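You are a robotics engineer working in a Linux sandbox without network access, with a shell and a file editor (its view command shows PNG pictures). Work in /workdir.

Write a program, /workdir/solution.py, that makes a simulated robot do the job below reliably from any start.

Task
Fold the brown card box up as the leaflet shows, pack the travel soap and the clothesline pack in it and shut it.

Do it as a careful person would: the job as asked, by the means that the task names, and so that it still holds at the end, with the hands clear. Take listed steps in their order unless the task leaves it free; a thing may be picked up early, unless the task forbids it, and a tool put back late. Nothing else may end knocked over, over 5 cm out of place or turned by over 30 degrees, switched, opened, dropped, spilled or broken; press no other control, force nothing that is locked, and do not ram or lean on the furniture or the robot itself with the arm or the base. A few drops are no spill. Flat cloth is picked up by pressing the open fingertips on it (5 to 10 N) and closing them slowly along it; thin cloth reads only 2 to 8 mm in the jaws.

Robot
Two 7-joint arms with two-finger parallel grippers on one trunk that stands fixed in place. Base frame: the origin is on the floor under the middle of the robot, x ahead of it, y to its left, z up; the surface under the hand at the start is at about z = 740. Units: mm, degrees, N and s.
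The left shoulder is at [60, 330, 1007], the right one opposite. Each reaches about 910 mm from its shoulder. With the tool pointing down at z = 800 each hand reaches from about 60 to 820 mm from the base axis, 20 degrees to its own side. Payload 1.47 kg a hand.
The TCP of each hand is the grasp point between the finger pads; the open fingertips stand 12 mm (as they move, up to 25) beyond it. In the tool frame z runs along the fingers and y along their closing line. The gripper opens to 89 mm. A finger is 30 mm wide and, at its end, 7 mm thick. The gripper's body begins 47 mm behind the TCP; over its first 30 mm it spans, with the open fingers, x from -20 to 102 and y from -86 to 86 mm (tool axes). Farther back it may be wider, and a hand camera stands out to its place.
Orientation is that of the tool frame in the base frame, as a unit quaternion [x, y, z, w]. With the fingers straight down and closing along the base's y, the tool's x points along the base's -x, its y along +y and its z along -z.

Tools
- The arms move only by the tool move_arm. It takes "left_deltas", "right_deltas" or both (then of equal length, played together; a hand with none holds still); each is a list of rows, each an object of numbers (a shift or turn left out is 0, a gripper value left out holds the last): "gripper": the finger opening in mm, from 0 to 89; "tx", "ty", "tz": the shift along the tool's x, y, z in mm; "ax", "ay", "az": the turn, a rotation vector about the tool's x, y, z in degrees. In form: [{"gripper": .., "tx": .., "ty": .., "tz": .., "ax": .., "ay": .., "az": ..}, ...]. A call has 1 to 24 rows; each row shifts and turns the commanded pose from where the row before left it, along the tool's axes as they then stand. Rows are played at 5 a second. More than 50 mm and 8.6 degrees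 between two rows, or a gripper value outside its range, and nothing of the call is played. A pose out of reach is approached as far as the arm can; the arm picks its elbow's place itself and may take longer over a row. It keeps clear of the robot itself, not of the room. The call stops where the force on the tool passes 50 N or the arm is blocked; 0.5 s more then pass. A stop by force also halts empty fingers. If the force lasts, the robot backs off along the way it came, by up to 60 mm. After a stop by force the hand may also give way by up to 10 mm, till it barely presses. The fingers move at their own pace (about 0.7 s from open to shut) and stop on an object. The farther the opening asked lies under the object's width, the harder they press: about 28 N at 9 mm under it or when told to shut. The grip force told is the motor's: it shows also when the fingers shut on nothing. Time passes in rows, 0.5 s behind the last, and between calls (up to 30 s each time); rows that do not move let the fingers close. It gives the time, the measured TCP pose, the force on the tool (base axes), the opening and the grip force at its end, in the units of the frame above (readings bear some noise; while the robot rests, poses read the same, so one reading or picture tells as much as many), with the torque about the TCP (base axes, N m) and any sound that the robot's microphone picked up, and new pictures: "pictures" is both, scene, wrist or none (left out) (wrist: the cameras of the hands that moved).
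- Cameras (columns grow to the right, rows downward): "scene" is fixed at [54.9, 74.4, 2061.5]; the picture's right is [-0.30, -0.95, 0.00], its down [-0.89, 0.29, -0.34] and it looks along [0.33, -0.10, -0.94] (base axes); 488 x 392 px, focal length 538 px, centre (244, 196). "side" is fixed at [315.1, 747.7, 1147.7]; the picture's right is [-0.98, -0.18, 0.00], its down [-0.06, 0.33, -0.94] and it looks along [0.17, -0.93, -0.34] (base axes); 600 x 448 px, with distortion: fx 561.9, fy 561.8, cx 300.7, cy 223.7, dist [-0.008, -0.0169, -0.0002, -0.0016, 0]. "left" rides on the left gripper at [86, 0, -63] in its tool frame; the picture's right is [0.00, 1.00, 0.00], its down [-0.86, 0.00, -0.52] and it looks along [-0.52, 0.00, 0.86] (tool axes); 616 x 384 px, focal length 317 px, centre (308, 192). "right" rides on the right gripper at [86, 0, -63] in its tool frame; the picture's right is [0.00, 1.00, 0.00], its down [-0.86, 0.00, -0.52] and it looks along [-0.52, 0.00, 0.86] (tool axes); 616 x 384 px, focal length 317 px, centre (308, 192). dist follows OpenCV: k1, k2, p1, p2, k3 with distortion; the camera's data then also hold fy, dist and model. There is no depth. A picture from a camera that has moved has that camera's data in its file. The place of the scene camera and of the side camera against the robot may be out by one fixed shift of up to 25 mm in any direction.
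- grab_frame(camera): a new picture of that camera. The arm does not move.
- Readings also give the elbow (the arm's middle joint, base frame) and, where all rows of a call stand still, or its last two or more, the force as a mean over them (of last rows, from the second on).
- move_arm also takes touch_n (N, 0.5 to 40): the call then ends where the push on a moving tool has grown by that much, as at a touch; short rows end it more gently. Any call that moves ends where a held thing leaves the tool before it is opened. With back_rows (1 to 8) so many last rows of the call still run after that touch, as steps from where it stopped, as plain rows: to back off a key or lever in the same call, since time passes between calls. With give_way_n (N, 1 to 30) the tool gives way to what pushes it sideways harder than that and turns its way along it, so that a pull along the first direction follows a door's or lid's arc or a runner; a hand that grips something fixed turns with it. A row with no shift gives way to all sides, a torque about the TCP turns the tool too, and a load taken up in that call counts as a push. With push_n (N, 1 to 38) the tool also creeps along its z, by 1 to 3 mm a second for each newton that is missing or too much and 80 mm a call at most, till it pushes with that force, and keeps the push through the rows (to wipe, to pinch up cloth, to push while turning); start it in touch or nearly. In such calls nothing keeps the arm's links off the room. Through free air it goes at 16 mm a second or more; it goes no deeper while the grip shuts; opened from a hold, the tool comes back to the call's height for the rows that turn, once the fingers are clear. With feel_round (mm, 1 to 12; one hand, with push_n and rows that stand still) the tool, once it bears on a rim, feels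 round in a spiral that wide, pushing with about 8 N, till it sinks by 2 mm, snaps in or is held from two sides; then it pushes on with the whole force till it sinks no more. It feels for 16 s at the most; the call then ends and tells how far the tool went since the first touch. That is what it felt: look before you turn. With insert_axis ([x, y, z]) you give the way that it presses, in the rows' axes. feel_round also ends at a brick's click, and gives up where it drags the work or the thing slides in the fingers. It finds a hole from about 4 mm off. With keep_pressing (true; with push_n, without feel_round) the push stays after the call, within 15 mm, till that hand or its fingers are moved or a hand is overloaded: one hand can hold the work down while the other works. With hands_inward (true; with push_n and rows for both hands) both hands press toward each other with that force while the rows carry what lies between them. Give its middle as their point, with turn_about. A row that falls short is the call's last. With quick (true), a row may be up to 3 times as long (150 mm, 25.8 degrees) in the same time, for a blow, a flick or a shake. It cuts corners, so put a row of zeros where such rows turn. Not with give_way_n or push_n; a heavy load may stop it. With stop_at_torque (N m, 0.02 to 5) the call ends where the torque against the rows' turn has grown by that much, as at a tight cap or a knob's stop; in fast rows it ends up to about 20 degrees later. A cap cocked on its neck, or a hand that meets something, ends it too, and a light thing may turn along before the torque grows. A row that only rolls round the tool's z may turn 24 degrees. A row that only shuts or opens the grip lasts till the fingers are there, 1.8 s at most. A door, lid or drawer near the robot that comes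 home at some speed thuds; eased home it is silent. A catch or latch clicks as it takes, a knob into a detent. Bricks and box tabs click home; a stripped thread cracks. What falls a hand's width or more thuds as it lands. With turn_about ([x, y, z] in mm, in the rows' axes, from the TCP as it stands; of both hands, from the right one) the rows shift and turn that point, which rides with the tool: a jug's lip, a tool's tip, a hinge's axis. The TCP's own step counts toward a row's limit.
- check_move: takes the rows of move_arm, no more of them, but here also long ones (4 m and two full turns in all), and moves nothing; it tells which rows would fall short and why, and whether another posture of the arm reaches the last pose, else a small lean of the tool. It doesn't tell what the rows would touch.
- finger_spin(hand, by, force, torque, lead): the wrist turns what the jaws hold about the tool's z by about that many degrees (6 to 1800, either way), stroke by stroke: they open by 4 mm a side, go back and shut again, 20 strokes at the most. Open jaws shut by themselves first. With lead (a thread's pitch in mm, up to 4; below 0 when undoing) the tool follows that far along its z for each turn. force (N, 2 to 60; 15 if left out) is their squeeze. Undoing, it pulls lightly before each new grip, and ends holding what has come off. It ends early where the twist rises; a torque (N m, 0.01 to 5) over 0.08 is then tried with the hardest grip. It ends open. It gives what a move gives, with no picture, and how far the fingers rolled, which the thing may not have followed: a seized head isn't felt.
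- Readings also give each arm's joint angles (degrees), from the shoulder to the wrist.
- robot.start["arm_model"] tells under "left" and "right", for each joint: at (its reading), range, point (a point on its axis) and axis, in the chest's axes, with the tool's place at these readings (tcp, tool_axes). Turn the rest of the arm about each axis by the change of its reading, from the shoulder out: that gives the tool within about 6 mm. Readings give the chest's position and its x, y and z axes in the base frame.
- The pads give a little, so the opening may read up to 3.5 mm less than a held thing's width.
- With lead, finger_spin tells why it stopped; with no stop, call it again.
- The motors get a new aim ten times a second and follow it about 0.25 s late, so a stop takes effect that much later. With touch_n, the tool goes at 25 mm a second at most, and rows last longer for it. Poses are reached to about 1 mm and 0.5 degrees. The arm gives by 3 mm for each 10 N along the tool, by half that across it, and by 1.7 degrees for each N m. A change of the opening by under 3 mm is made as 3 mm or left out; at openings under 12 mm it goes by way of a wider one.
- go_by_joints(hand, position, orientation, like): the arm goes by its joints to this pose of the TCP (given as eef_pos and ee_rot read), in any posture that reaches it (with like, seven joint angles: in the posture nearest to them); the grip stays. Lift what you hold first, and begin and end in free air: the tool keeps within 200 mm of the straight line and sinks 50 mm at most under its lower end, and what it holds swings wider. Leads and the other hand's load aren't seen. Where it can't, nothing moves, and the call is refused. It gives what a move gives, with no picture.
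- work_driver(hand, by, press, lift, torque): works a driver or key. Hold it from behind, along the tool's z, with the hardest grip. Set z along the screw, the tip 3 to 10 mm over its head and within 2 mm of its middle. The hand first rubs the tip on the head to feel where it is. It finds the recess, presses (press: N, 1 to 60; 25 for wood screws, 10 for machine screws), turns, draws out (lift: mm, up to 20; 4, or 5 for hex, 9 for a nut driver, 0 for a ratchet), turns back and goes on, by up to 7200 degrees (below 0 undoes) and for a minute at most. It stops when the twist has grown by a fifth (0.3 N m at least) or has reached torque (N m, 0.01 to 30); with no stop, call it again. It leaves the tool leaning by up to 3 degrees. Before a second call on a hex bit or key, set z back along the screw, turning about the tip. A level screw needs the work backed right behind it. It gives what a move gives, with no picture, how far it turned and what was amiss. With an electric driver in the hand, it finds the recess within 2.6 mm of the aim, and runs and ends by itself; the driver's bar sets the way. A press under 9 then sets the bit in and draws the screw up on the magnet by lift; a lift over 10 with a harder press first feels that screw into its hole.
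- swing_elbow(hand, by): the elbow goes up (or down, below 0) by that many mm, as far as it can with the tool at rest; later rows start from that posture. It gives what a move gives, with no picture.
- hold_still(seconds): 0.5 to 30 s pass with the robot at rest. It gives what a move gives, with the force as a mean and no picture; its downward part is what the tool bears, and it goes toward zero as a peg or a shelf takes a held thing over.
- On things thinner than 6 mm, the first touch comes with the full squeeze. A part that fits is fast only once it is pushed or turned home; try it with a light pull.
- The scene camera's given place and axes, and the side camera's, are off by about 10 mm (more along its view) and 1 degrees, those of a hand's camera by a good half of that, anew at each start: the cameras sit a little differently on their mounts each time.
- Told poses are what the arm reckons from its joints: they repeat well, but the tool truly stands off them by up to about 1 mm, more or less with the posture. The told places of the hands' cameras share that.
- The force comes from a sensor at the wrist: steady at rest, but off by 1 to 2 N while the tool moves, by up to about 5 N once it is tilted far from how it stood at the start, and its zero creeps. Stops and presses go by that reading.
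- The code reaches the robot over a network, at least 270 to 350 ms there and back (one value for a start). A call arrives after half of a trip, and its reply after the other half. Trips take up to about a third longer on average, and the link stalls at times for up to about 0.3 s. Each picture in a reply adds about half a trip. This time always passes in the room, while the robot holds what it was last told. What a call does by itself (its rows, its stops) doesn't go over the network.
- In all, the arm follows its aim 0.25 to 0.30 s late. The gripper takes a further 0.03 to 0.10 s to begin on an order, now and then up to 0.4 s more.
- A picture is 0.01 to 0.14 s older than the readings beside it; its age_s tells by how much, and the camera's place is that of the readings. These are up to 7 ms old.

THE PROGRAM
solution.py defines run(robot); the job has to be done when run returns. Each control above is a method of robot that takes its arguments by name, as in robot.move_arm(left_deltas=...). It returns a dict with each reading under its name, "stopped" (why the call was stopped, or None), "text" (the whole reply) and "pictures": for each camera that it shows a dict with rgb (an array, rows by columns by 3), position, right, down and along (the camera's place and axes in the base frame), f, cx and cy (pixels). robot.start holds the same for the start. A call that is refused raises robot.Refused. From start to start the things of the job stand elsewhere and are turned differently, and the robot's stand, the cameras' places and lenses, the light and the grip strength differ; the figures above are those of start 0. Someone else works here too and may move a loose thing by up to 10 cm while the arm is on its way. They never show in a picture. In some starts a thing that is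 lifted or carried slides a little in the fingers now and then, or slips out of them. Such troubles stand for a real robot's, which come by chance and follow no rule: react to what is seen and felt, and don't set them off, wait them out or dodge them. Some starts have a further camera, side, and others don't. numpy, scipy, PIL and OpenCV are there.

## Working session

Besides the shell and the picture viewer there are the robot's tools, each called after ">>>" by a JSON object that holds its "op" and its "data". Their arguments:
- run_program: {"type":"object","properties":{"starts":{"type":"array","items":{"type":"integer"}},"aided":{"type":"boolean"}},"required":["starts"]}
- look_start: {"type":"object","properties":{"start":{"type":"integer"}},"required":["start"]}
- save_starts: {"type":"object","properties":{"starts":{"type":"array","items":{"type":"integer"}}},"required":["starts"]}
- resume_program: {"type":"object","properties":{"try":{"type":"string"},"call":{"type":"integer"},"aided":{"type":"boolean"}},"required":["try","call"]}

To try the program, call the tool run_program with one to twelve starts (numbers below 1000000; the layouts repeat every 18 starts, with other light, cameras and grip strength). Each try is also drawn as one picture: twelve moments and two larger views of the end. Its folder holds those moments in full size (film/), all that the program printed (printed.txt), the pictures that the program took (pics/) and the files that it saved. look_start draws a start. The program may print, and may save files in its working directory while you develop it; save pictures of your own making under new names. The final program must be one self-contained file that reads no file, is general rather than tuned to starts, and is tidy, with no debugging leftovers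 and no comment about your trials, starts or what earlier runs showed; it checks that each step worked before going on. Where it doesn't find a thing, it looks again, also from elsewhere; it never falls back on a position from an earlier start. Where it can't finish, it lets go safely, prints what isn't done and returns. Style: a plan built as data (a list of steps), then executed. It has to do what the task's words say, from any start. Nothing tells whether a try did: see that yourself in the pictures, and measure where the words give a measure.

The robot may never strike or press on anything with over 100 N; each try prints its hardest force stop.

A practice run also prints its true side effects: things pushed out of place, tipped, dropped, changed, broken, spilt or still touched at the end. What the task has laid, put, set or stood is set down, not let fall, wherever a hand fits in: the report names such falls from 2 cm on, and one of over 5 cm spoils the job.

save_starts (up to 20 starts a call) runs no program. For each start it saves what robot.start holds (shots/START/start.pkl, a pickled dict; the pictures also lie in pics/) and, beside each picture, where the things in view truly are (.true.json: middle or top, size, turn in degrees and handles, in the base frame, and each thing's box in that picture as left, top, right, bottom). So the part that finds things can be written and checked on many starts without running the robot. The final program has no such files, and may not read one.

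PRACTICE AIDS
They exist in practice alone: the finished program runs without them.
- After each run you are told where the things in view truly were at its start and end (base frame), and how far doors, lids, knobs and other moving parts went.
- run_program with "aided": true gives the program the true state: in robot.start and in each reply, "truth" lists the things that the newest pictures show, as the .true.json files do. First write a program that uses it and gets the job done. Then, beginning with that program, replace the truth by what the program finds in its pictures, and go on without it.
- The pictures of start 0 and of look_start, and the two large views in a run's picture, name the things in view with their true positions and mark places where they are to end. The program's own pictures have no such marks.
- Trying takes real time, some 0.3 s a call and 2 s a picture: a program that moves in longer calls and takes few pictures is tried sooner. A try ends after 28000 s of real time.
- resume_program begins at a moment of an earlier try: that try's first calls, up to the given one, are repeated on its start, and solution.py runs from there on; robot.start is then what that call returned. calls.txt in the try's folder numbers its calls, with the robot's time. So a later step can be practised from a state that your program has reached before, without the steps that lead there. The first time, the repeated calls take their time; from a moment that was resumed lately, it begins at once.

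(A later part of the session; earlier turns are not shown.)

View /tmp/m.png

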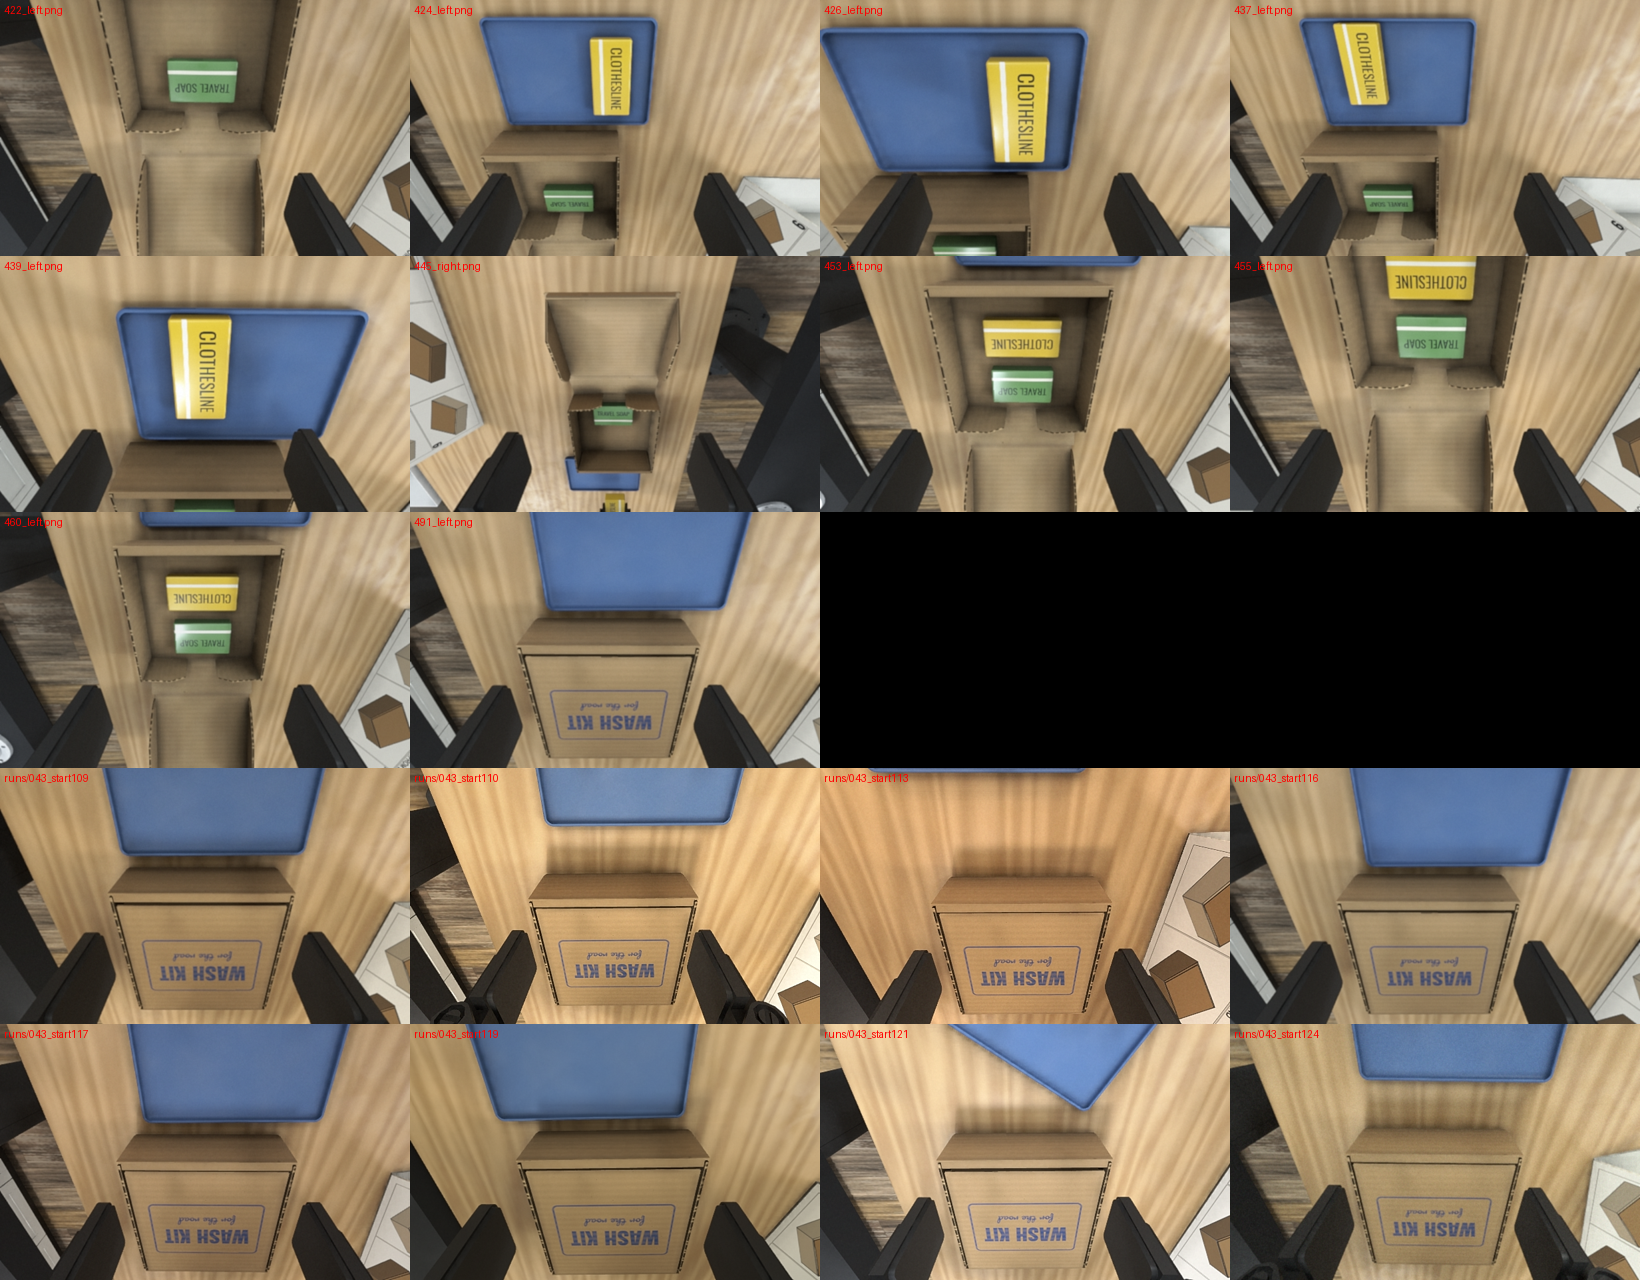

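>>> {"op": "run_program", "data": {"starts": [198,201,202,204,205,208,210,212,213,215]}}

```text
start 198: the program ran to its end; ended at 1021 s after 428 calls; force stops 0; side effects: none; picture: runs/044_start198/film.png
truly, at the start (base frame, mm): brown card box middle [532.0, -72.0, 741.0], turned 149.0 degrees; travel soap middle [462.0, 233.0, 753.0], turned -93.0 degrees; brown card box inside top [531.0, -74.0, 743.0], turned 149.0 degrees; clothesline pack middle [552.0, 228.0, 753.0], turned -93.0 degrees; blue goods tray middle [507.0, 231.0, 746.0], turned -93.0 degrees; brown card box right front ear middle [495.0, 81.0, 741.0], turned to -0.0 degrees (shut 90.0, open 0.0); brown card box right back ear middle [379.0, -111.0, 741.0], turned to 0.0 degrees (shut 90.0, open 0.0); brown card box right side middle [437.0, -15.0, 741.0], turned to -0.0 degrees (shut 90.0, open 0.0); brown card box back wall middle [472.0, -171.0, 741.0], turned to -0.0 degrees (shut 90.0, open 0.0); brown card box right lid wing middle [327.0, -217.0, 741.0], turned to 0.0 degrees (shut 90.0, open 0.0); brown card box wall top middle [608.0, 54.0, 741.0], turned to -0.0 degrees (shut 90.0, open 0.0); brown card box inner wall middle [625.0, 82.0, 741.0], turned to 0.0 degrees (shut 90.0, open 0.0); brown card box front wall middle [592.0, 27.0, 741.0], turned to -0.0 degrees (shut 90.0, open 0.0); brown card box lid middle [414.0, -266.0, 741.0], turned to 0.0 degrees (shut 90.0, open 0.0); brown card box left back ear middle [568.0, -226.0, 741.0], turned to 0.0 degrees (shut 90.0, open 0.0); brown card box left lid wing middle [498.0, -321.0, 741.0], turned to 0.0 degrees (shut 90.0, open 0.0)
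truly, at the end (base frame, mm): brown card box middle [481.0, -19.0, 741.0], turned 180.0 degrees; travel soap middle [481.0, -61.0, 751.0], turned 179.0 degrees; brown card box inside top [481.0, -20.0, 743.0], turned 180.0 degrees; clothesline pack middle [483.0, 5.0, 751.0], turned 180.0 degrees; brown card box wall top middle [482.0, 65.0, 800.0], turned to 83.8 degrees (shut 90.0, open 0.0); brown card box front wall middle [482.0, 68.0, 771.0], turned to 89.5 degrees (shut 90.0, open 0.0); brown card box lid flap middle [482.0, 56.0, 776.0], turned to 87.9 degrees (shut 90.0, open 0.0); brown card box inner wall middle [482.0, 61.0, 772.0], turned to 95.5 degrees (shut 90.0, open 0.0); brown card box left front ear middle [534.0, 64.0, 771.0], turned to 89.6 degrees (shut 90.0, open 0.0); brown card box right front ear middle [429.0, 65.0, 771.0], turned to 89.6 degrees (shut 90.0, open 0.0); blue goods tray middle [507.0, 231.0, 746.0], turned -93.0 degrees; brown card box lid middle [481.0, -26.0, 800.0], turned to 91.9 degrees (shut 90.0, open 0.0); brown card box left lid wing middle [557.0, -23.0, 777.0], turned to 93.8 degrees (shut 90.0, open 0.0); brown card box right lid wing middle [405.0, -22.0, 777.0], turned to 93.0 degrees (shut 90.0, open 0.0); brown card box left side middle [563.0, -19.0, 771.0], turned to 89.2 degrees (shut 90.0, open 0.0); brown card box right side middle [399.0, -18.0, 771.0], turned to 89.4 degrees (shut 90.0, open 0.0)
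truly, parts that move: brown card box right front ear turns from 90 (shut) to 0 (open) degrees: -0 at the start, -27.1 to 149 on the way, 89.6 at the end; brown card box right back ear turns from 90 (shut) to 0 (open) degrees: 0 at the start, -27 to 150 on the way, 89.4 at the end; brown card box right side turns from 90 (shut) to 0 (open) degrees: -0 at the start, -0 to 146 on the way, 89.4 at the end; brown card box back wall turns from 90 (shut) to 0 (open) degrees: -0 at the start, -1.6 to 90.4 on the way, 87.8 at the end; brown card box right lid wing turns from 90 (shut) to 0 (open) degrees: 0 at the start, 0 to 157.6 on the way, 93 at the end; brown card box wall top turns from 90 (shut) to 0 (open) degrees: -0 at the start, -0.1 to 97.9 on the way, 83.8 at the end; brown card box inner wall turns from 90 (shut) to 0 (open) degrees: 0 at the start, 0 to 109.3 on the way, 95.5 at the end; brown card box front wall turns from 90 (shut) to 0 (open) degrees: -0 at the start, -0 to 90.5 on the way, 89.5 at the end
The box is folded, packed and shut.

start 201: the program ran to its end; ended at 968 s after 430 calls; force stops 0; side effects: none; picture: runs/044_start201/film.png
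truly, at the start (base frame, mm): brown card box middle [469.0, -192.0, 741.0], turned -180.0 degrees; travel soap middle [465.0, 90.0, 753.0], turned -90.0 degrees; brown card box inside top [469.0, -194.0, 743.0], turned -180.0 degrees; clothesline pack middle [555.0, 90.0, 753.0], turned -90.0 degrees; blue goods tray middle [510.0, 90.0, 746.0], turned -90.0 degrees; brown card box inner wall middle [468.0, -12.0, 741.0], turned to -0.0 degrees (shut 90.0, open 0.0); brown card box wall top middle [469.0, -44.0, 741.0], turned to -0.0 degrees (shut 90.0, open 0.0); brown card box right side middle [359.0, -193.0, 741.0], turned to -0.0 degrees (shut 90.0, open 0.0); brown card box front wall middle [469.0, -77.0, 741.0], turned to -0.0 degrees (shut 90.0, open 0.0); brown card box right back ear middle [359.0, -306.0, 741.0], turned to 0.0 degrees (shut 90.0, open 0.0); brown card box back wall middle [470.0, -308.0, 741.0], turned to -0.0 degrees (shut 90.0, open 0.0); brown card box right front ear middle [358.0, -80.0, 741.0], turned to -0.0 degrees (shut 90.0, open 0.0); brown card box left front ear middle [579.0, -79.0, 741.0], turned to -0.0 degrees (shut 90.0, open 0.0); brown card box left side middle [580.0, -192.0, 741.0], turned to -0.0 degrees (shut 90.0, open 0.0); brown card box left back ear middle [580.0, -305.0, 741.0], turned to 0.0 degrees (shut 90.0, open 0.0); brown card box right lid wing middle [371.0, -423.0, 741.0], turned to 0.0 degrees (shut 90.0, open 0.0)
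truly, at the end (base frame, mm): brown card box middle [484.0, -78.0, 741.0], turned -180.0 degrees; travel soap middle [485.0, -118.0, 751.0], turned -179.0 degrees; brown card box inside top [484.0, -80.0, 743.0], turned -180.0 degrees; clothesline pack middle [484.0, -52.0, 751.0], turned -179.0 degrees; brown card box wall top middle [484.0, 5.0, 800.0], turned to 82.9 degrees (shut 90.0, open 0.0); brown card box front wall middle [484.0, 9.0, 771.0], turned to 89.6 degrees (shut 90.0, open 0.0); brown card box inner wall middle [484.0, 2.0, 772.0], turned to 96.3 degrees (shut 90.0, open 0.0); brown card box lid flap middle [484.0, -3.0, 774.0], turned to 87.2 degrees (shut 90.0, open 0.0); blue goods tray middle [510.0, 90.0, 746.0], turned -90.0 degrees; brown card box right front ear middle [432.0, 5.0, 771.0], turned to 89.6 degrees (shut 90.0, open 0.0); brown card box left front ear middle [536.0, 6.0, 771.0], turned to 89.6 degrees (shut 90.0, open 0.0); brown card box lid middle [485.0, -85.0, 799.0], turned to 92.7 degrees (shut 90.0, open 0.0); brown card box right lid wing middle [409.0, -82.0, 776.0], turned to 92.6 degrees (shut 90.0, open 0.0); brown card box left lid wing middle [560.0, -82.0, 776.0], turned to 93.2 degrees (shut 90.0, open 0.0); brown card box right side middle [403.0, -79.0, 771.0], turned to 89.4 degrees (shut 90.0, open 0.0); brown card box left side middle [566.0, -78.0, 771.0], turned to 89.4 degrees (shut 90.0, open 0.0)
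truly, parts that move: brown card box inner wall turns from 90 (shut) to 0 (open) degrees: -0 at the start, -0 to 109.7 on the way, 96.3 at the end; brown card box wall top turns from 90 (shut) to 0 (open) degrees: -0 at the start, -0 to 98 on the way, 82.9 at the end; brown card box right side turns from 90 (shut) to 0 (open) degrees: -0 at the start, -0 to 145.6 on the way, 89.4 at the end; brown card box front wall turns from 90 (shut) to 0 (open) degrees: -0 at the start, -0 to 90.4 on the way, 89.6 at the end; brown card box right back ear turns from 90 (shut) to 0 (open) degrees: 0 at the start, -25.9 to 151.8 on the way, 89.5 at the end; brown card box back wall turns from 90 (shut) to 0 (open) degrees: -0 at the start, -1.1 to 90.4 on the way, 87.9 at the end; brown card box right front ear turns from 90 (shut) to 0 (open) degrees: -0 at the start, -26 to 149.7 on the way, 89.6 at the end; brown card box left front ear turns from 90 (shut) to 0 (open) degrees: -0 at the start, -25.6 to 148 on the way, 89.6 at the end
pack the clothesline pack: the left hand met something on its way down
The box is folded, packed and shut.

start 202: the program ran to its end; ended at 988 s after 429 calls; force stops 0; side effects: none; picture: runs/044_start202/film.png
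truly, at the start (base frame, mm): brown card box middle [495.0, -295.0, 741.0], turned 165.0 degrees; travel soap middle [365.0, 40.0, 753.0], turned -90.0 degrees; brown card box inside top [495.0, -296.0, 743.0], turned 165.0 degrees; clothesline pack middle [455.0, 40.0, 753.0], turned -90.0 degrees; blue goods tray middle [410.0, 40.0, 746.0], turned -90.0 degrees; brown card box right side middle [388.0, -267.0, 741.0], turned to -0.0 degrees (shut 90.0, open 0.0); brown card box right back ear middle [360.0, -376.0, 741.0], turned to 0.0 degrees (shut 90.0, open 0.0); brown card box back wall middle [466.0, -407.0, 741.0], turned to -0.0 degrees (shut 90.0, open 0.0); brown card box inner wall middle [541.0, -121.0, 741.0], turned to -0.0 degrees (shut 90.0, open 0.0); brown card box right front ear middle [417.0, -158.0, 741.0], turned to -0.0 degrees (shut 90.0, open 0.0); brown card box wall top middle [533.0, -152.0, 741.0], turned to -0.0 degrees (shut 90.0, open 0.0); brown card box front wall middle [525.0, -183.0, 741.0], turned to -0.0 degrees (shut 90.0, open 0.0); brown card box left side middle [602.0, -323.0, 741.0], turned to -0.0 degrees (shut 90.0, open 0.0); brown card box left back ear middle [574.0, -432.0, 741.0], turned to 0.0 degrees (shut 90.0, open 0.0); brown card box right lid wing middle [341.0, -492.0, 741.0], turned to 0.0 degrees (shut 90.0, open 0.0); brown card box lid middle [438.0, -514.0, 741.0], turned to 0.0 degrees (shut 90.0, open 0.0)
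truly, at the end (base frame, mm): brown card box middle [449.0, -125.0, 741.0], turned -180.0 degrees; travel soap middle [450.0, -163.0, 751.0], turned -180.0 degrees; brown card box inside top [449.0, -126.0, 743.0], turned -180.0 degrees; clothesline pack middle [451.0, -97.0, 751.0], turned -180.0 degrees; brown card box wall top middle [449.0, -41.0, 800.0], turned to 81.4 degrees (shut 90.0, open 0.0); brown card box front wall middle [449.0, -38.0, 771.0], turned to 89.6 degrees (shut 90.0, open 0.0); brown card box lid flap middle [449.0, -48.0, 775.0], turned to 90.0 degrees (shut 90.0, open 0.0); brown card box inner wall middle [449.0, -45.0, 772.0], turned to 97.8 degrees (shut 90.0, open 0.0); blue goods tray middle [410.0, 40.0, 746.0], turned -90.0 degrees; brown card box right front ear middle [396.0, -42.0, 771.0], turned to 89.6 degrees (shut 90.0, open 0.0); brown card box left front ear middle [501.0, -41.0, 771.0], turned to 89.6 degrees (shut 90.0, open 0.0); brown card box lid middle [449.0, -130.0, 799.0], turned to 90.2 degrees (shut 90.0, open 0.0); brown card box right lid wing middle [373.0, -127.0, 777.0], turned to 92.3 degrees (shut 90.0, open 0.0); brown card box left lid wing middle [524.0, -126.0, 777.0], turned to 94.0 degrees (shut 90.0, open 0.0); brown card box right side middle [367.0, -125.0, 771.0], turned to 89.2 degrees (shut 90.0, open 0.0); brown card box left side middle [531.0, -124.0, 771.0], turned to 89.2 degrees (shut 90.0, open 0.0)
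truly, parts that move: brown card box right side turns from 90 (shut) to 0 (open) degrees: -0 at the start, -0 to 145.8 on the way, 89.2 at the end; brown card box right back ear turns from 90 (shut) to 0 (open) degrees: 0 at the start, -26.3 to 152.4 on the way, 89.8 at the end; brown card box back wall turns from 90 (shut) to 0 (open) degrees: -0 at the start, -0.2 to 90.4 on the way, 90 at the end; brown card box inner wall turns from 90 (shut) to 0 (open) degrees: -0 at the start, -0 to 105.4 on the way, 97.8 at the end; brown card box right front ear turns from 90 (shut) to 0 (open) degrees: -0 at the start, -26.4 to 147.7 on the way, 89.6 at the end; brown card box wall top turns from 90 (shut) to 0 (open) degrees: -0 at the start, -0.1 to 97.7 on the way, 81.4 at the end; brown card box front wall turns from 90 (shut) to 0 (open) degrees: -0 at the start, -0 to 90.4 on the way, 89.6 at the end; brown card box left side turns from 90 (shut) to 0 (open) degrees: -0 at the start, -0 to 146.2 on the way, 89.2 at the end
The box is folded, packed and shut.

start 204: the program ran to its end; ended at 981 s after 428 calls; force stops 0; side effects: none; picture: runs/044_start204/film.png
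truly, at the start (base frame, mm): brown card box middle [453.0, -130.0, 741.0], turned 145.0 degrees; travel soap middle [415.0, 179.0, 753.0], turned -92.0 degrees; brown card box inside top [452.0, -132.0, 743.0], turned 145.0 degrees; clothesline pack middle [505.0, 176.0, 753.0], turned -92.0 degrees; blue goods tray middle [460.0, 177.0, 746.0], turned -92.0 degrees; brown card box right front ear middle [427.0, 25.0, 741.0], turned to -0.0 degrees (shut 90.0, open 0.0); brown card box inner wall middle [556.0, 17.0, 741.0], turned to -0.0 degrees (shut 90.0, open 0.0); brown card box right side middle [362.0, -67.0, 741.0], turned to -0.0 degrees (shut 90.0, open 0.0); brown card box wall top middle [538.0, -9.0, 741.0], turned to -0.0 degrees (shut 90.0, open 0.0); brown card box right back ear middle [297.0, -159.0, 741.0], turned to 0.0 degrees (shut 90.0, open 0.0); brown card box back wall middle [386.0, -225.0, 741.0], turned to -0.0 degrees (shut 90.0, open 0.0); brown card box front wall middle [519.0, -36.0, 741.0], turned to -0.0 degrees (shut 90.0, open 0.0); brown card box left side middle [543.0, -194.0, 741.0], turned to -0.0 degrees (shut 90.0, open 0.0); brown card box right lid wing middle [239.0, -261.0, 741.0], turned to 0.0 degrees (shut 90.0, open 0.0); brown card box left back ear middle [478.0, -286.0, 741.0], turned to 0.0 degrees (shut 90.0, open 0.0); brown card box lid middle [322.0, -315.0, 741.0], turned to 0.0 degrees (shut 90.0, open 0.0)
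truly, at the end (base frame, mm): brown card box middle [449.0, -21.0, 741.0], turned -180.0 degrees; travel soap middle [450.0, -65.0, 751.0], turned -180.0 degrees; brown card box inside top [449.0, -23.0, 743.0], turned -180.0 degrees; clothesline pack middle [448.0, 3.0, 751.0], turned -179.0 degrees; brown card box wall top middle [449.0, 62.0, 800.0], turned to 82.8 degrees (shut 90.0, open 0.0); brown card box front wall middle [449.0, 65.0, 771.0], turned to 89.6 degrees (shut 90.0, open 0.0); blue goods tray middle [460.0, 177.0, 746.0], turned -92.0 degrees; brown card box lid flap middle [449.0, 54.0, 775.0], turned to 87.6 degrees (shut 90.0, open 0.0); brown card box inner wall middle [449.0, 58.0, 772.0], turned to 96.4 degrees (shut 90.0, open 0.0); brown card box right front ear middle [396.0, 62.0, 771.0], turned to 89.6 degrees (shut 90.0, open 0.0); brown card box left front ear middle [501.0, 62.0, 771.0], turned to 89.6 degrees (shut 90.0, open 0.0); brown card box lid middle [449.0, -29.0, 799.0], turned to 92.2 degrees (shut 90.0, open 0.0); brown card box right lid wing middle [373.0, -25.0, 777.0], turned to 92.4 degrees (shut 90.0, open 0.0); brown card box left lid wing middle [525.0, -25.0, 777.0], turned to 92.5 degrees (shut 90.0, open 0.0); brown card box right side middle [367.0, -22.0, 771.0], turned to 89.3 degrees (shut 90.0, open 0.0); brown card box left side middle [531.0, -21.0, 771.0], turned to 89.3 degrees (shut 90.0, open 0.0)
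truly, parts that move: brown card box right front ear turns from 90 (shut) to 0 (open) degrees: -0 at the start, -26.7 to 150.7 on the way, 89.6 at the end; brown card box inner wall turns from 90 (shut) to 0 (open) degrees: -0 at the start, -0 to 109.3 on the way, 96.4 at the end; brown card box right side turns from 90 (shut) to 0 (open) degrees: -0 at the start, -0 to 145.9 on the way, 89.3 at the end; brown card box wall top turns from 90 (shut) to 0 (open) degrees: -0 at the start, -0.1 to 98 on the way, 82.8 at the end; brown card box right back ear turns from 90 (shut) to 0 (open) degrees: 0 at the start, -26.7 to 149.3 on the way, 89.4 at the end; brown card box back wall turns from 90 (shut) to 0 (open) degrees: -0 at the start, -1.3 to 90.4 on the way, 87.8 at the end; brown card box front wall turns from 90 (shut) to 0 (open) degrees: -0 at the start, -0 to 90.5 on the way, 89.6 at the end; brown card box left side turns from 90 (shut) to 0 (open) degrees: -0 at the start, -0 to 145.2 on the way, 89.3 at the end
The box is folded, packed and shut.

start 205: the program ran to its end; ended at 969 s after 419 calls; force stops 0; side effects: none; picture: runs/044_start205/film.png
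truly, at the start (base frame, mm): brown card box middle [449.0, -111.0, 741.0], turned -161.0 degrees; travel soap middle [415.0, 240.0, 753.0], turned -90.0 degrees; brown card box inside top [450.0, -113.0, 743.0], turned -161.0 degrees; clothesline pack middle [505.0, 240.0, 753.0], turned -90.0 degrees; brown card box left side middle [554.0, -75.0, 741.0], turned to -0.0 degrees (shut 90.0, open 0.0); brown card box left front ear middle [517.0, 31.0, 741.0], turned to -0.0 degrees (shut 90.0, open 0.0); brown card box left back ear middle [591.0, -182.0, 741.0], turned to 0.0 degrees (shut 90.0, open 0.0); brown card box front wall middle [412.0, -1.0, 741.0], turned to -0.0 degrees (shut 90.0, open 0.0); brown card box back wall middle [487.0, -220.0, 741.0], turned to -0.0 degrees (shut 90.0, open 0.0); box leaflet middle [770.0, -132.0, 873.0], turned -80.0 degrees; blue goods tray middle [460.0, 240.0, 746.0], turned -90.0 degrees; brown card box wall top middle [401.0, 29.0, 741.0], turned to -0.0 degrees (shut 90.0, open 0.0); brown card box right side middle [345.0, -147.0, 741.0], turned to -0.0 degrees (shut 90.0, open 0.0); brown card box inner wall middle [391.0, 59.0, 741.0], turned to -0.0 degrees (shut 90.0, open 0.0); brown card box right front ear middle [308.0, -40.0, 741.0], turned to -0.0 degrees (shut 90.0, open 0.0); brown card box right back ear middle [382.0, -253.0, 741.0], turned to 0.0 degrees (shut 90.0, open 0.0)
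truly, at the end (base frame, mm): brown card box middle [449.0, -21.0, 741.0], turned 180.0 degrees; travel soap middle [451.0, -61.0, 751.0], turned -179.0 degrees; brown card box inside top [449.0, -23.0, 743.0], turned 180.0 degrees; clothesline pack middle [452.0, 6.0, 751.0], turned -179.0 degrees; brown card box wall top middle [449.0, 63.0, 800.0], turned to 82.3 degrees (shut 90.0, open 0.0); brown card box front wall middle [449.0, 66.0, 771.0], turned to 89.6 degrees (shut 90.0, open 0.0); brown card box lid flap middle [449.0, 54.0, 776.0], turned to 87.8 degrees (shut 90.0, open 0.0); brown card box inner wall middle [449.0, 59.0, 772.0], turned to 96.9 degrees (shut 90.0, open 0.0); brown card box right front ear middle [397.0, 63.0, 771.0], turned to 89.6 degrees (shut 90.0, open 0.0); brown card box left front ear middle [501.0, 62.0, 771.0], turned to 89.6 degrees (shut 90.0, open 0.0); blue goods tray middle [460.0, 240.0, 746.0], turned -90.0 degrees; brown card box lid middle [449.0, -28.0, 800.0], turned to 92.0 degrees (shut 90.0, open 0.0); brown card box right lid wing middle [373.0, -24.0, 777.0], turned to 92.7 degrees (shut 90.0, open 0.0); brown card box left lid wing middle [525.0, -25.0, 777.0], turned to 92.8 degrees (shut 90.0, open 0.0); brown card box right side middle [367.0, -21.0, 771.0], turned to 89.4 degrees (shut 90.0, open 0.0); brown card box left side middle [531.0, -21.0, 771.0], turned to 89.3 degrees (shut 90.0, open 0.0)
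truly, parts that move: brown card box left side turns from 90 (shut) to 0 (open) degrees: -0 at the start, -0 to 144 on the way, 89.3 at the end; brown card box left front ear turns from 90 (shut) to 0 (open) degrees: -0 at the start, -21.4 to 149.6 on the way, 89.6 at the end; brown card box left back ear turns from 90 (shut) to 0 (open) degrees: 0 at the start, -21.4 to 151.4 on the way, 89.4 at the end; brown card box front wall turns from 90 (shut) to 0 (open) degrees: -0 at the start, -0 to 90.4 on the way, 89.6 at the end; brown card box back wall turns from 90 (shut) to 0 (open) degrees: -0 at the start, -1.1 to 90.4 on the way, 87.8 at the end; brown card box wall top turns from 90 (shut) to 0 (open) degrees: -0 at the start, -0.1 to 98 on the way, 82.3 at the end; brown card box right side turns from 90 (shut) to 0 (open) degrees: -0 at the start, -0 to 146.2 on the way, 89.4 at the end; brown card box inner wall turns from 90 (shut) to 0 (open) degrees: -0 at the start, -0 to 109.1 on the way, 96.9 at the end
The box is folded, packed and shut.

start 208: the program ran to its end; ended at 1020 s after 433 calls; force stops 0; side effects: none; picture: runs/044_start208/film.png
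truly, at the start (base frame, mm): brown card box middle [384.0, -176.0, 741.0], turned 159.0 degrees; travel soap middle [365.0, 140.0, 753.0], turned -90.0 degrees; brown card box inside top [384.0, -178.0, 743.0], turned 159.0 degrees; clothesline pack middle [455.0, 140.0, 753.0], turned -90.0 degrees; brown card box left back ear middle [447.0, -321.0, 741.0], turned to 0.0 degrees (shut 90.0, open 0.0); blue goods tray middle [410.0, 140.0, 746.0], turned -90.0 degrees; brown card box back wall middle [343.0, -284.0, 741.0], turned to -0.0 degrees (shut 90.0, open 0.0); brown card box left lid wing middle [395.0, -427.0, 741.0], turned to 0.0 degrees (shut 90.0, open 0.0); brown card box left side middle [488.0, -216.0, 741.0], turned to -0.0 degrees (shut 90.0, open 0.0); brown card box inner wall middle [449.0, -8.0, 741.0], turned to -0.0 degrees (shut 90.0, open 0.0); brown card box lid middle [303.0, -387.0, 741.0], turned to 0.0 degrees (shut 90.0, open 0.0); brown card box wall top middle [438.0, -38.0, 741.0], turned to -0.0 degrees (shut 90.0, open 0.0); brown card box front wall middle [426.0, -68.0, 741.0], turned to -0.0 degrees (shut 90.0, open 0.0); brown card box right front ear middle [322.0, -31.0, 741.0], turned to -0.0 degrees (shut 90.0, open 0.0); brown card box right back ear middle [241.0, -242.0, 741.0], turned to 0.0 degrees (shut 90.0, open 0.0); brown card box right lid wing middle [209.0, -355.0, 741.0], turned to 0.0 degrees (shut 90.0, open 0.0)
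truly, at the end (base frame, mm): brown card box middle [441.0, -31.0, 741.0], turned 180.0 degrees; travel soap middle [441.0, -71.0, 751.0], turned 179.0 degrees; brown card box inside top [441.0, -33.0, 743.0], turned 180.0 degrees; clothesline pack middle [443.0, -6.0, 751.0], turned 178.0 degrees; brown card box wall top middle [442.0, 53.0, 800.0], turned to 84.1 degrees (shut 90.0, open 0.0); brown card box front wall middle [442.0, 56.0, 771.0], turned to 89.5 degrees (shut 90.0, open 0.0); brown card box inner wall middle [442.0, 49.0, 772.0], turned to 95.2 degrees (shut 90.0, open 0.0); brown card box lid flap middle [442.0, 44.0, 774.0], turned to 87.4 degrees (shut 90.0, open 0.0); blue goods tray middle [410.0, 140.0, 746.0], turned -90.0 degrees; brown card box left front ear middle [494.0, 52.0, 771.0], turned to 89.6 degrees (shut 90.0, open 0.0); brown card box right front ear middle [389.0, 53.0, 771.0], turned to 89.6 degrees (shut 90.0, open 0.0); brown card box lid middle [441.0, -38.0, 799.0], turned to 92.5 degrees (shut 90.0, open 0.0); brown card box left lid wing middle [517.0, -35.0, 776.0], turned to 93.3 degrees (shut 90.0, open 0.0); brown card box right lid wing middle [365.0, -34.0, 776.0], turned to 92.6 degrees (shut 90.0, open 0.0); brown card box left side middle [523.0, -32.0, 771.0], turned to 89.3 degrees (shut 90.0, open 0.0); brown card box right side middle [359.0, -30.0, 771.0], turned to 89.3 degrees (shut 90.0, open 0.0)
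truly, parts that move: brown card box left back ear turns from 90 (shut) to 0 (open) degrees: 0 at the start, -25.9 to 149 on the way, 89.4 at the end; brown card box back wall turns from 90 (shut) to 0 (open) degrees: -0 at the start, -1.9 to 90.4 on the way, 87.9 at the end; brown card box left lid wing turns from 90 (shut) to 0 (open) degrees: 0 at the start, 0 to 158.4 on the way, 93.3 at the end; brown card box left side turns from 90 (shut) to 0 (open) degrees: -0 at the start, -0 to 145.6 on the way, 89.3 at the end; brown card box inner wall turns from 90 (shut) to 0 (open) degrees: -0 at the start, -0 to 108.8 on the way, 95.2 at the end; brown card box lid turns from 90 (shut) to 0 (open) degrees: 0 at the start, -2.4 to 92.5 on the way, 92.5 at the end; brown card box wall top turns from 90 (shut) to 0 (open) degrees: -0 at the start, -0.1 to 98 on the way, 84.1 at the end; brown card box front wall turns from 90 (shut) to 0 (open) degrees: -0 at the start, -0 to 90.5 on the way, 89.5 at the end
The box is folded, packed and shut.

start 210: the program ran to its end; ended at 962 s after 418 calls; force stops 0; side effects: none; picture: runs/044_start210/film.png
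truly, at the start (base frame, mm): brown card box middle [445.0, -139.0, 741.0], turned 158.0 degrees; travel soap middle [460.0, 155.0, 753.0], turned -94.0 degrees; brown card box inside top [445.0, -141.0, 743.0], turned 158.0 degrees; clothesline pack middle [550.0, 149.0, 753.0], turned -94.0 degrees; brown card box back wall middle [401.0, -246.0, 741.0], turned to -0.0 degrees (shut 90.0, open 0.0); brown card box right side middle [343.0, -97.0, 741.0], turned to -0.0 degrees (shut 90.0, open 0.0); brown card box left side middle [548.0, -181.0, 741.0], turned to -0.0 degrees (shut 90.0, open 0.0); brown card box right back ear middle [300.0, -201.0, 741.0], turned to 0.0 degrees (shut 90.0, open 0.0); brown card box left back ear middle [505.0, -285.0, 741.0], turned to 0.0 degrees (shut 90.0, open 0.0); brown card box front wall middle [489.0, -32.0, 741.0], turned to -0.0 degrees (shut 90.0, open 0.0); brown card box lid middle [360.0, -348.0, 741.0], turned to -0.0 degrees (shut 90.0, open 0.0); blue goods tray middle [505.0, 152.0, 746.0], turned -94.0 degrees; brown card box right front ear middle [386.0, 7.0, 741.0], turned to -0.0 degrees (shut 90.0, open 0.0); brown card box left front ear middle [590.0, -77.0, 741.0], turned to -0.0 degrees (shut 90.0, open 0.0); brown card box wall top middle [502.0, -2.0, 741.0], turned to 0.0 degrees (shut 90.0, open 0.0); brown card box right lid wing middle [266.0, -314.0, 741.0], turned to 0.0 degrees (shut 90.0, open 0.0)
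truly, at the end (base frame, mm): brown card box middle [483.0, -16.0, 741.0], turned -180.0 degrees; travel soap middle [483.0, -58.0, 751.0], turned -179.0 degrees; brown card box inside top [483.0, -18.0, 743.0], turned -180.0 degrees; clothesline pack middle [483.0, 10.0, 751.0], turned -179.0 degrees; brown card box wall top middle [483.0, 67.0, 800.0], turned to 82.9 degrees (shut 90.0, open 0.0); brown card box front wall middle [483.0, 71.0, 771.0], turned to 89.6 degrees (shut 90.0, open 0.0); brown card box lid flap middle [483.0, 59.0, 776.0], turned to 87.9 degrees (shut 90.0, open 0.0); brown card box inner wall middle [483.0, 64.0, 772.0], turned to 96.4 degrees (shut 90.0, open 0.0); blue goods tray middle [505.0, 152.0, 746.0], turned -94.0 degrees; brown card box right front ear middle [431.0, 67.0, 771.0], turned to 89.6 degrees (shut 90.0, open 0.0); brown card box left front ear middle [536.0, 67.0, 771.0], turned to 89.6 degrees (shut 90.0, open 0.0); brown card box lid middle [483.0, -23.0, 800.0], turned to 91.9 degrees (shut 90.0, open 0.0); brown card box left lid wing middle [559.0, -19.0, 777.0], turned to 93.2 degrees (shut 90.0, open 0.0); brown card box right lid wing middle [407.0, -20.0, 777.0], turned to 92.5 degrees (shut 90.0, open 0.0); brown card box right side middle [401.0, -16.0, 771.0], turned to 89.3 degrees (shut 90.0, open 0.0); brown card box left side middle [565.0, -16.0, 771.0], turned to 89.2 degrees (shut 90.0, open 0.0)
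truly, parts that move: brown card box back wall turns from 90 (shut) to 0 (open) degrees: -0 at the start, -0.1 to 90.4 on the way, 87.8 at the end; brown card box right side turns from 90 (shut) to 0 (open) degrees: -0 at the start, -0 to 145.5 on the way, 89.3 at the end; brown card box left side turns from 90 (shut) to 0 (open) degrees: -0 at the start, -0 to 144.8 on the way, 89.2 at the end; brown card box right back ear turns from 90 (shut) to 0 (open) degrees: 0 at the start, -25.5 to 150.7 on the way, 89.4 at the end; brown card box left back ear turns from 90 (shut) to 0 (open) degrees: 0 at the start, -23.5 to 147.8 on the way, 89.4 at the end; brown card box front wall turns from 90 (shut) to 0 (open) degrees: -0 at the start, -0 to 90.5 on the way, 89.6 at the end; brown card box lid turns from 90 (shut) to 0 (open) degrees: -0 at the start, -1.9 to 91.9 on the way, 91.9 at the end; brown card box right front ear turns from 90 (shut) to 0 (open) degrees: -0 at the start, -25.6 to 147.9 on the way, 89.6 at the end
The box is folded, packed and shut.

start 212: the program ran to its end; ended at 989 s after 416 calls; force stops 0; side effects: none; picture: runs/044_start212/film.png
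truly, at the start (base frame, mm): brown card box middle [523.0, -153.0, 741.0], turned 172.0 degrees; travel soap middle [465.0, 140.0, 753.0], turned -90.0 degrees; brown card box inside top [523.0, -155.0, 743.0], turned 172.0 degrees; clothesline pack middle [555.0, 140.0, 753.0], turned -90.0 degrees; blue goods tray middle [510.0, 140.0, 746.0], turned -90.0 degrees; brown card box inner wall middle [548.0, 25.0, 741.0], turned to -0.0 degrees (shut 90.0, open 0.0); brown card box right front ear middle [430.0, -26.0, 741.0], turned to -0.0 degrees (shut 90.0, open 0.0); brown card box right side middle [414.0, -138.0, 741.0], turned to -0.0 degrees (shut 90.0, open 0.0); brown card box wall top middle [544.0, -7.0, 741.0], turned to -0.0 degrees (shut 90.0, open 0.0); brown card box right back ear middle [398.0, -249.0, 741.0], turned to 0.0 degrees (shut 90.0, open 0.0); brown card box front wall middle [539.0, -39.0, 741.0], turned to -0.0 degrees (shut 90.0, open 0.0); brown card box back wall middle [507.0, -268.0, 741.0], turned to -0.0 degrees (shut 90.0, open 0.0); brown card box right lid wing middle [392.0, -367.0, 741.0], turned to 0.0 degrees (shut 90.0, open 0.0); brown card box lid middle [492.0, -377.0, 741.0], turned to 0.0 degrees (shut 90.0, open 0.0); brown card box left side middle [633.0, -169.0, 741.0], turned to -0.0 degrees (shut 90.0, open 0.0); brown card box left back ear middle [617.0, -280.0, 741.0], turned to 0.0 degrees (shut 90.0, open 0.0)
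truly, at the end (base frame, mm): brown card box middle [484.0, -30.0, 741.0], turned -180.0 degrees; travel soap middle [484.0, -71.0, 751.0], turned -180.0 degrees; brown card box inside top [484.0, -32.0, 743.0], turned -180.0 degrees; clothesline pack middle [484.0, -5.0, 751.0], turned -180.0 degrees; brown card box wall top middle [483.0, 54.0, 800.0], turned to 81.6 degrees (shut 90.0, open 0.0); brown card box front wall middle [483.0, 57.0, 771.0], turned to 89.6 degrees (shut 90.0, open 0.0); brown card box lid flap middle [483.0, 45.0, 776.0], turned to 87.8 degrees (shut 90.0, open 0.0); brown card box inner wall middle [483.0, 50.0, 772.0], turned to 97.6 degrees (shut 90.0, open 0.0); blue goods tray middle [510.0, 140.0, 746.0], turned -90.0 degrees; brown card box right front ear middle [431.0, 54.0, 771.0], turned to 89.6 degrees (shut 90.0, open 0.0); brown card box left front ear middle [536.0, 54.0, 771.0], turned to 89.6 degrees (shut 90.0, open 0.0); brown card box lid middle [484.0, -37.0, 800.0], turned to 92.0 degrees (shut 90.0, open 0.0); brown card box left lid wing middle [559.0, -33.0, 777.0], turned to 94.8 degrees (shut 90.0, open 0.0); brown card box right lid wing middle [408.0, -33.0, 777.0], turned to 92.7 degrees (shut 90.0, open 0.0); brown card box right side middle [402.0, -30.0, 771.0], turned to 89.3 degrees (shut 90.0, open 0.0); brown card box left side middle [565.0, -30.0, 771.0], turned to 89.5 degrees (shut 90.0, open 0.0)
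truly, parts that move: brown card box inner wall turns from 90 (shut) to 0 (open) degrees: -0 at the start, -0 to 105.2 on the way, 97.6 at the end; brown card box right front ear turns from 90 (shut) to 0 (open) degrees: -0 at the start, -25.7 to 150.1 on the way, 89.6 at the end; brown card box right side turns from 90 (shut) to 0 (open) degrees: -0 at the start, -0 to 145.5 on the way, 89.3 at the end; brown card box wall top turns from 90 (shut) to 0 (open) degrees: -0 at the start, -0.1 to 97.9 on the way, 81.6 at the end; brown card box right back ear turns from 90 (shut) to 0 (open) degrees: 0 at the start, -25.7 to 150.7 on the way, 89.5 at the end; brown card box front wall turns from 90 (shut) to 0 (open) degrees: -0 at the start, -0 to 90.4 on the way, 89.6 at the end; brown card box back wall turns from 90 (shut) to 0 (open) degrees: -0 at the start, -0.9 to 90.4 on the way, 87.8 at the end; brown card box right lid wing turns from 90 (shut) to 0 (open) degrees: 0 at the start, 0 to 157.4 on the way, 92.7 at the end
The box is folded, packed and shut.

start 213: the program ran to its end; ended at 984 s after 423 calls; force stops 0; side effects: none; picture: runs/044_start213/film.png
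truly, at the start (base frame, mm): brown card box middle [380.0, -285.0, 741.0], turned -180.0 degrees; travel soap middle [364.0, 26.0, 753.0], turned -84.0 degrees; brown card box inside top [380.0, -287.0, 743.0], turned -180.0 degrees; clothesline pack middle [453.0, 35.0, 753.0], turned -84.0 degrees; blue goods tray middle [409.0, 31.0, 746.0], turned -84.0 degrees; brown card box lid middle [381.0, -511.0, 741.0], turned to 0.0 degrees (shut 90.0, open 0.0); brown card box left lid wing middle [480.0, -515.0, 741.0], turned to 0.0 degrees (shut 90.0, open 0.0); brown card box back wall middle [381.0, -401.0, 741.0], turned to -0.0 degrees (shut 90.0, open 0.0); brown card box inner wall middle [380.0, -105.0, 741.0], turned to -0.0 degrees (shut 90.0, open 0.0); brown card box left back ear middle [491.0, -398.0, 741.0], turned to 0.0 degrees (shut 90.0, open 0.0); brown card box wall top middle [380.0, -137.0, 741.0], turned to -0.0 degrees (shut 90.0, open 0.0); brown card box lid flap middle [381.0, -617.0, 741.0], turned to 0.0 degrees (shut 90.0, open 0.0); brown card box right lid wing middle [281.0, -515.0, 741.0], turned to 0.0 degrees (shut 90.0, open 0.0); brown card box left front ear middle [491.0, -172.0, 741.0], turned to -0.0 degrees (shut 90.0, open 0.0); brown card box right back ear middle [270.0, -398.0, 741.0], turned to 0.0 degrees (shut 90.0, open 0.0); brown card box front wall middle [380.0, -169.0, 741.0], turned to -0.0 degrees (shut 90.0, open 0.0)
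truly, at the end (base frame, mm): brown card box middle [448.0, -142.0, 741.0], turned 180.0 degrees; travel soap middle [451.0, -182.0, 751.0], turned -179.0 degrees; brown card box inside top [448.0, -144.0, 743.0], turned 180.0 degrees; clothesline pack middle [450.0, -117.0, 751.0], turned -180.0 degrees; brown card box wall top middle [448.0, -59.0, 800.0], turned to 81.7 degrees (shut 90.0, open 0.0); brown card box front wall middle [448.0, -56.0, 771.0], turned to 89.6 degrees (shut 90.0, open 0.0); brown card box lid flap middle [448.0, -66.0, 774.0], turned to 89.6 degrees (shut 90.0, open 0.0); brown card box inner wall middle [448.0, -63.0, 772.0], turned to 97.5 degrees (shut 90.0, open 0.0); blue goods tray middle [409.0, 31.0, 746.0], turned -84.0 degrees; brown card box left front ear middle [500.0, -59.0, 771.0], turned to 89.6 degrees (shut 90.0, open 0.0); brown card box right front ear middle [395.0, -59.0, 771.0], turned to 89.6 degrees (shut 90.0, open 0.0); brown card box lid middle [448.0, -148.0, 799.0], turned to 90.5 degrees (shut 90.0, open 0.0); brown card box left lid wing middle [523.0, -144.0, 776.0], turned to 93.4 degrees (shut 90.0, open 0.0); brown card box right lid wing middle [372.0, -144.0, 776.0], turned to 92.6 degrees (shut 90.0, open 0.0); brown card box left side middle [530.0, -142.0, 771.0], turned to 89.3 degrees (shut 90.0, open 0.0); brown card box right side middle [366.0, -142.0, 771.0], turned to 89.3 degrees (shut 90.0, open 0.0)
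truly, parts that move: brown card box lid turns from 90 (shut) to 0 (open) degrees: 0 at the start, -2.4 to 90.5 on the way, 90.5 at the end; brown card box left lid wing turns from 90 (shut) to 0 (open) degrees: 0 at the start, 0 to 158.3 on the way, 93.4 at the end; brown card box back wall turns from 90 (shut) to 0 (open) degrees: -0 at the start, -0.2 to 90.4 on the way, 89.8 at the end; brown card box inner wall turns from 90 (shut) to 0 (open) degrees: -0 at the start, -0 to 100.5 on the way, 97.5 at the end; brown card box left back ear turns from 90 (shut) to 0 (open) degrees: 0 at the start, -24.2 to 149.2 on the way, 89.6 at the end; brown card box wall top turns from 90 (shut) to 0 (open) degrees: -0 at the start, -0 to 97.8 on the way, 81.7 at the end; brown card box lid flap turns from 90 (shut) to 0 (open) degrees: 0 at the start, 0 to 111.6 on the way, 89.6 at the end; brown card box right lid wing turns from 90 (shut) to 0 (open) degrees: 0 at the start, 0 to 157.8 on the way, 92.6 at the end
The box is folded, packed and shut.

start 215: the program ran to its end; ended at 947 s after 415 calls; force stops 0; side effects: none; picture: runs/044_start215/film.png
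truly, at the start (base frame, mm): brown card box middle [383.0, -143.0, 741.0], turned 175.0 degrees; travel soap middle [365.0, 190.0, 753.0], turned -90.0 degrees; brown card box inside top [382.0, -145.0, 743.0], turned 175.0 degrees; clothesline pack middle [455.0, 190.0, 753.0], turned -90.0 degrees; blue goods tray middle [410.0, 190.0, 746.0], turned -90.0 degrees; brown card box back wall middle [373.0, -259.0, 741.0], turned to -0.0 degrees (shut 90.0, open 0.0); brown card box left back ear middle [483.0, -265.0, 741.0], turned to 0.0 degrees (shut 90.0, open 0.0); brown card box left side middle [493.0, -153.0, 741.0], turned to -0.0 degrees (shut 90.0, open 0.0); brown card box right back ear middle [263.0, -246.0, 741.0], turned to 0.0 degrees (shut 90.0, open 0.0); brown card box right side middle [272.0, -134.0, 741.0], turned to -0.0 degrees (shut 90.0, open 0.0); brown card box lid middle [363.0, -369.0, 741.0], turned to 0.0 degrees (shut 90.0, open 0.0); brown card box left lid wing middle [462.0, -381.0, 741.0], turned to 0.0 degrees (shut 90.0, open 0.0); brown card box inner wall middle [398.0, 36.0, 741.0], turned to -0.0 degrees (shut 90.0, open 0.0); brown card box front wall middle [392.0, -28.0, 741.0], turned to -0.0 degrees (shut 90.0, open 0.0); brown card box left front ear middle [502.0, -40.0, 741.0], turned to -0.0 degrees (shut 90.0, open 0.0); brown card box wall top middle [395.0, 4.0, 741.0], turned to -0.0 degrees (shut 90.0, open 0.0)
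truly, at the end (base frame, mm): brown card box middle [448.0, -17.0, 741.0], turned -180.0 degrees; travel soap middle [450.0, -59.0, 751.0], turned -180.0 degrees; brown card box inside top [448.0, -19.0, 743.0], turned -180.0 degrees; clothesline pack middle [449.0, 8.0, 751.0], turned 180.0 degrees; brown card box wall top middle [448.0, 66.0, 800.0], turned to 84.3 degrees (shut 90.0, open 0.0); brown card box front wall middle [448.0, 69.0, 771.0], turned to 89.5 degrees (shut 90.0, open 0.0); brown card box lid flap middle [448.0, 58.0, 775.0], turned to 87.6 degrees (shut 90.0, open 0.0); brown card box inner wall middle [448.0, 62.0, 772.0], turned to 95.0 degrees (shut 90.0, open 0.0); blue goods tray middle [410.0, 190.0, 746.0], turned -90.0 degrees; brown card box right front ear middle [396.0, 66.0, 771.0], turned to 89.6 degrees (shut 90.0, open 0.0); brown card box left front ear middle [501.0, 66.0, 771.0], turned to 89.6 degrees (shut 90.0, open 0.0); brown card box lid middle [448.0, -24.0, 799.0], turned to 92.2 degrees (shut 90.0, open 0.0); brown card box right lid wing middle [372.0, -21.0, 777.0], turned to 92.6 degrees (shut 90.0, open 0.0); brown card box left lid wing middle [524.0, -21.0, 777.0], turned to 93.6 degrees (shut 90.0, open 0.0); brown card box right side middle [367.0, -17.0, 771.0], turned to 89.6 degrees (shut 90.0, open 0.0); brown card box left side middle [530.0, -17.0, 771.0], turned to 89.3 degrees (shut 90.0, open 0.0)
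truly, parts that move: brown card box back wall turns from 90 (shut) to 0 (open) degrees: -0 at the start, -0.8 to 90.4 on the way, 87.8 at the end; brown card box left back ear turns from 90 (shut) to 0 (open) degrees: 0 at the start, -25.1 to 148.7 on the way, 89.4 at the end; brown card box left side turns from 90 (shut) to 0 (open) degrees: -0 at the start, -0 to 145.3 on the way, 89.3 at the end; brown card box right back ear turns from 90 (shut) to 0 (open) degrees: 0 at the start, -27.9 to 156.7 on the way, 90 at the end; brown card box right side turns from 90 (shut) to 0 (open) degrees: -0 at the start, -0 to 146.6 on the way, 89.6 at the end; brown card box lid turns from 90 (shut) to 0 (open) degrees: 0 at the start, -2.3 to 92.2 on the way, 92.2 at the end; brown card box left lid wing turns from 90 (shut) to 0 (open) degrees: 0 at the start, 0 to 159.2 on the way, 93.6 at the end; brown card box inner wall turns from 90 (shut) to 0 (open) degrees: -0 at the start, -0 to 109.2 on the way, 95 at the end
The box is folded, packed and shut.
```

```bash
cd /workdir; cmp solution.py runs/044_start215/solution.py && cmp solution.py runs/043_start110/solution.py && echo same; grep -nE "open\(|pickle|truth|harness|imwrite|\.save\(" solution.py; for d in runs/044_*; do echo $d $(cat $d/printed.txt); done; python3 - <<'E'
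from PIL import Image, ImageDraw
import glob
ps=sorted(glob.glob('runs/044_start201/pics/*.png'))
sel=ps[-9:-1]
W,H=410,256
im=Image.new('RGB',(W*4,H*5))
for i,p in enumerate(sel):
    a=Image.open(p).resize((W,H)); ImageDraw.Draw(a).text((4,4),p.split('/')[-1],fill='red'); im.paste(a,((i%4)*W,(i//4)*H))
for j,d in enumerate(sorted(glob.glob('runs/044_*'))):
    p=sorted(glob.glob(d+'/pics/*.png'))[-1]
    a=Image.open(p).resize((W,H)); ImageDraw.Draw(a).text((4,4),d,fill='red'); i=8+j; im.paste(a,((i%4)*W,(i//4)*H))
im.save('/tmp/m044.png')
E
```

```text
same
runs/044_start198 The box is folded, packed and shut.
runs/044_start201 pack the clothesline pack: the left hand met something on its way down The box is folded, packed and shut.
runs/044_start202 The box is folded, packed and shut.
runs/044_start204 The box is folded, packed and shut.
runs/044_start205 The box is folded, packed and shut.
runs/044_start208 The box is folded, packed and shut.
runs/044_start210 The box is folded, packed and shut.
runs/044_start212 The box is folded, packed and shut.
runs/044_start213 The box is folded, packed and shut.
runs/044_start215 The box is folded, packed and shut.
```

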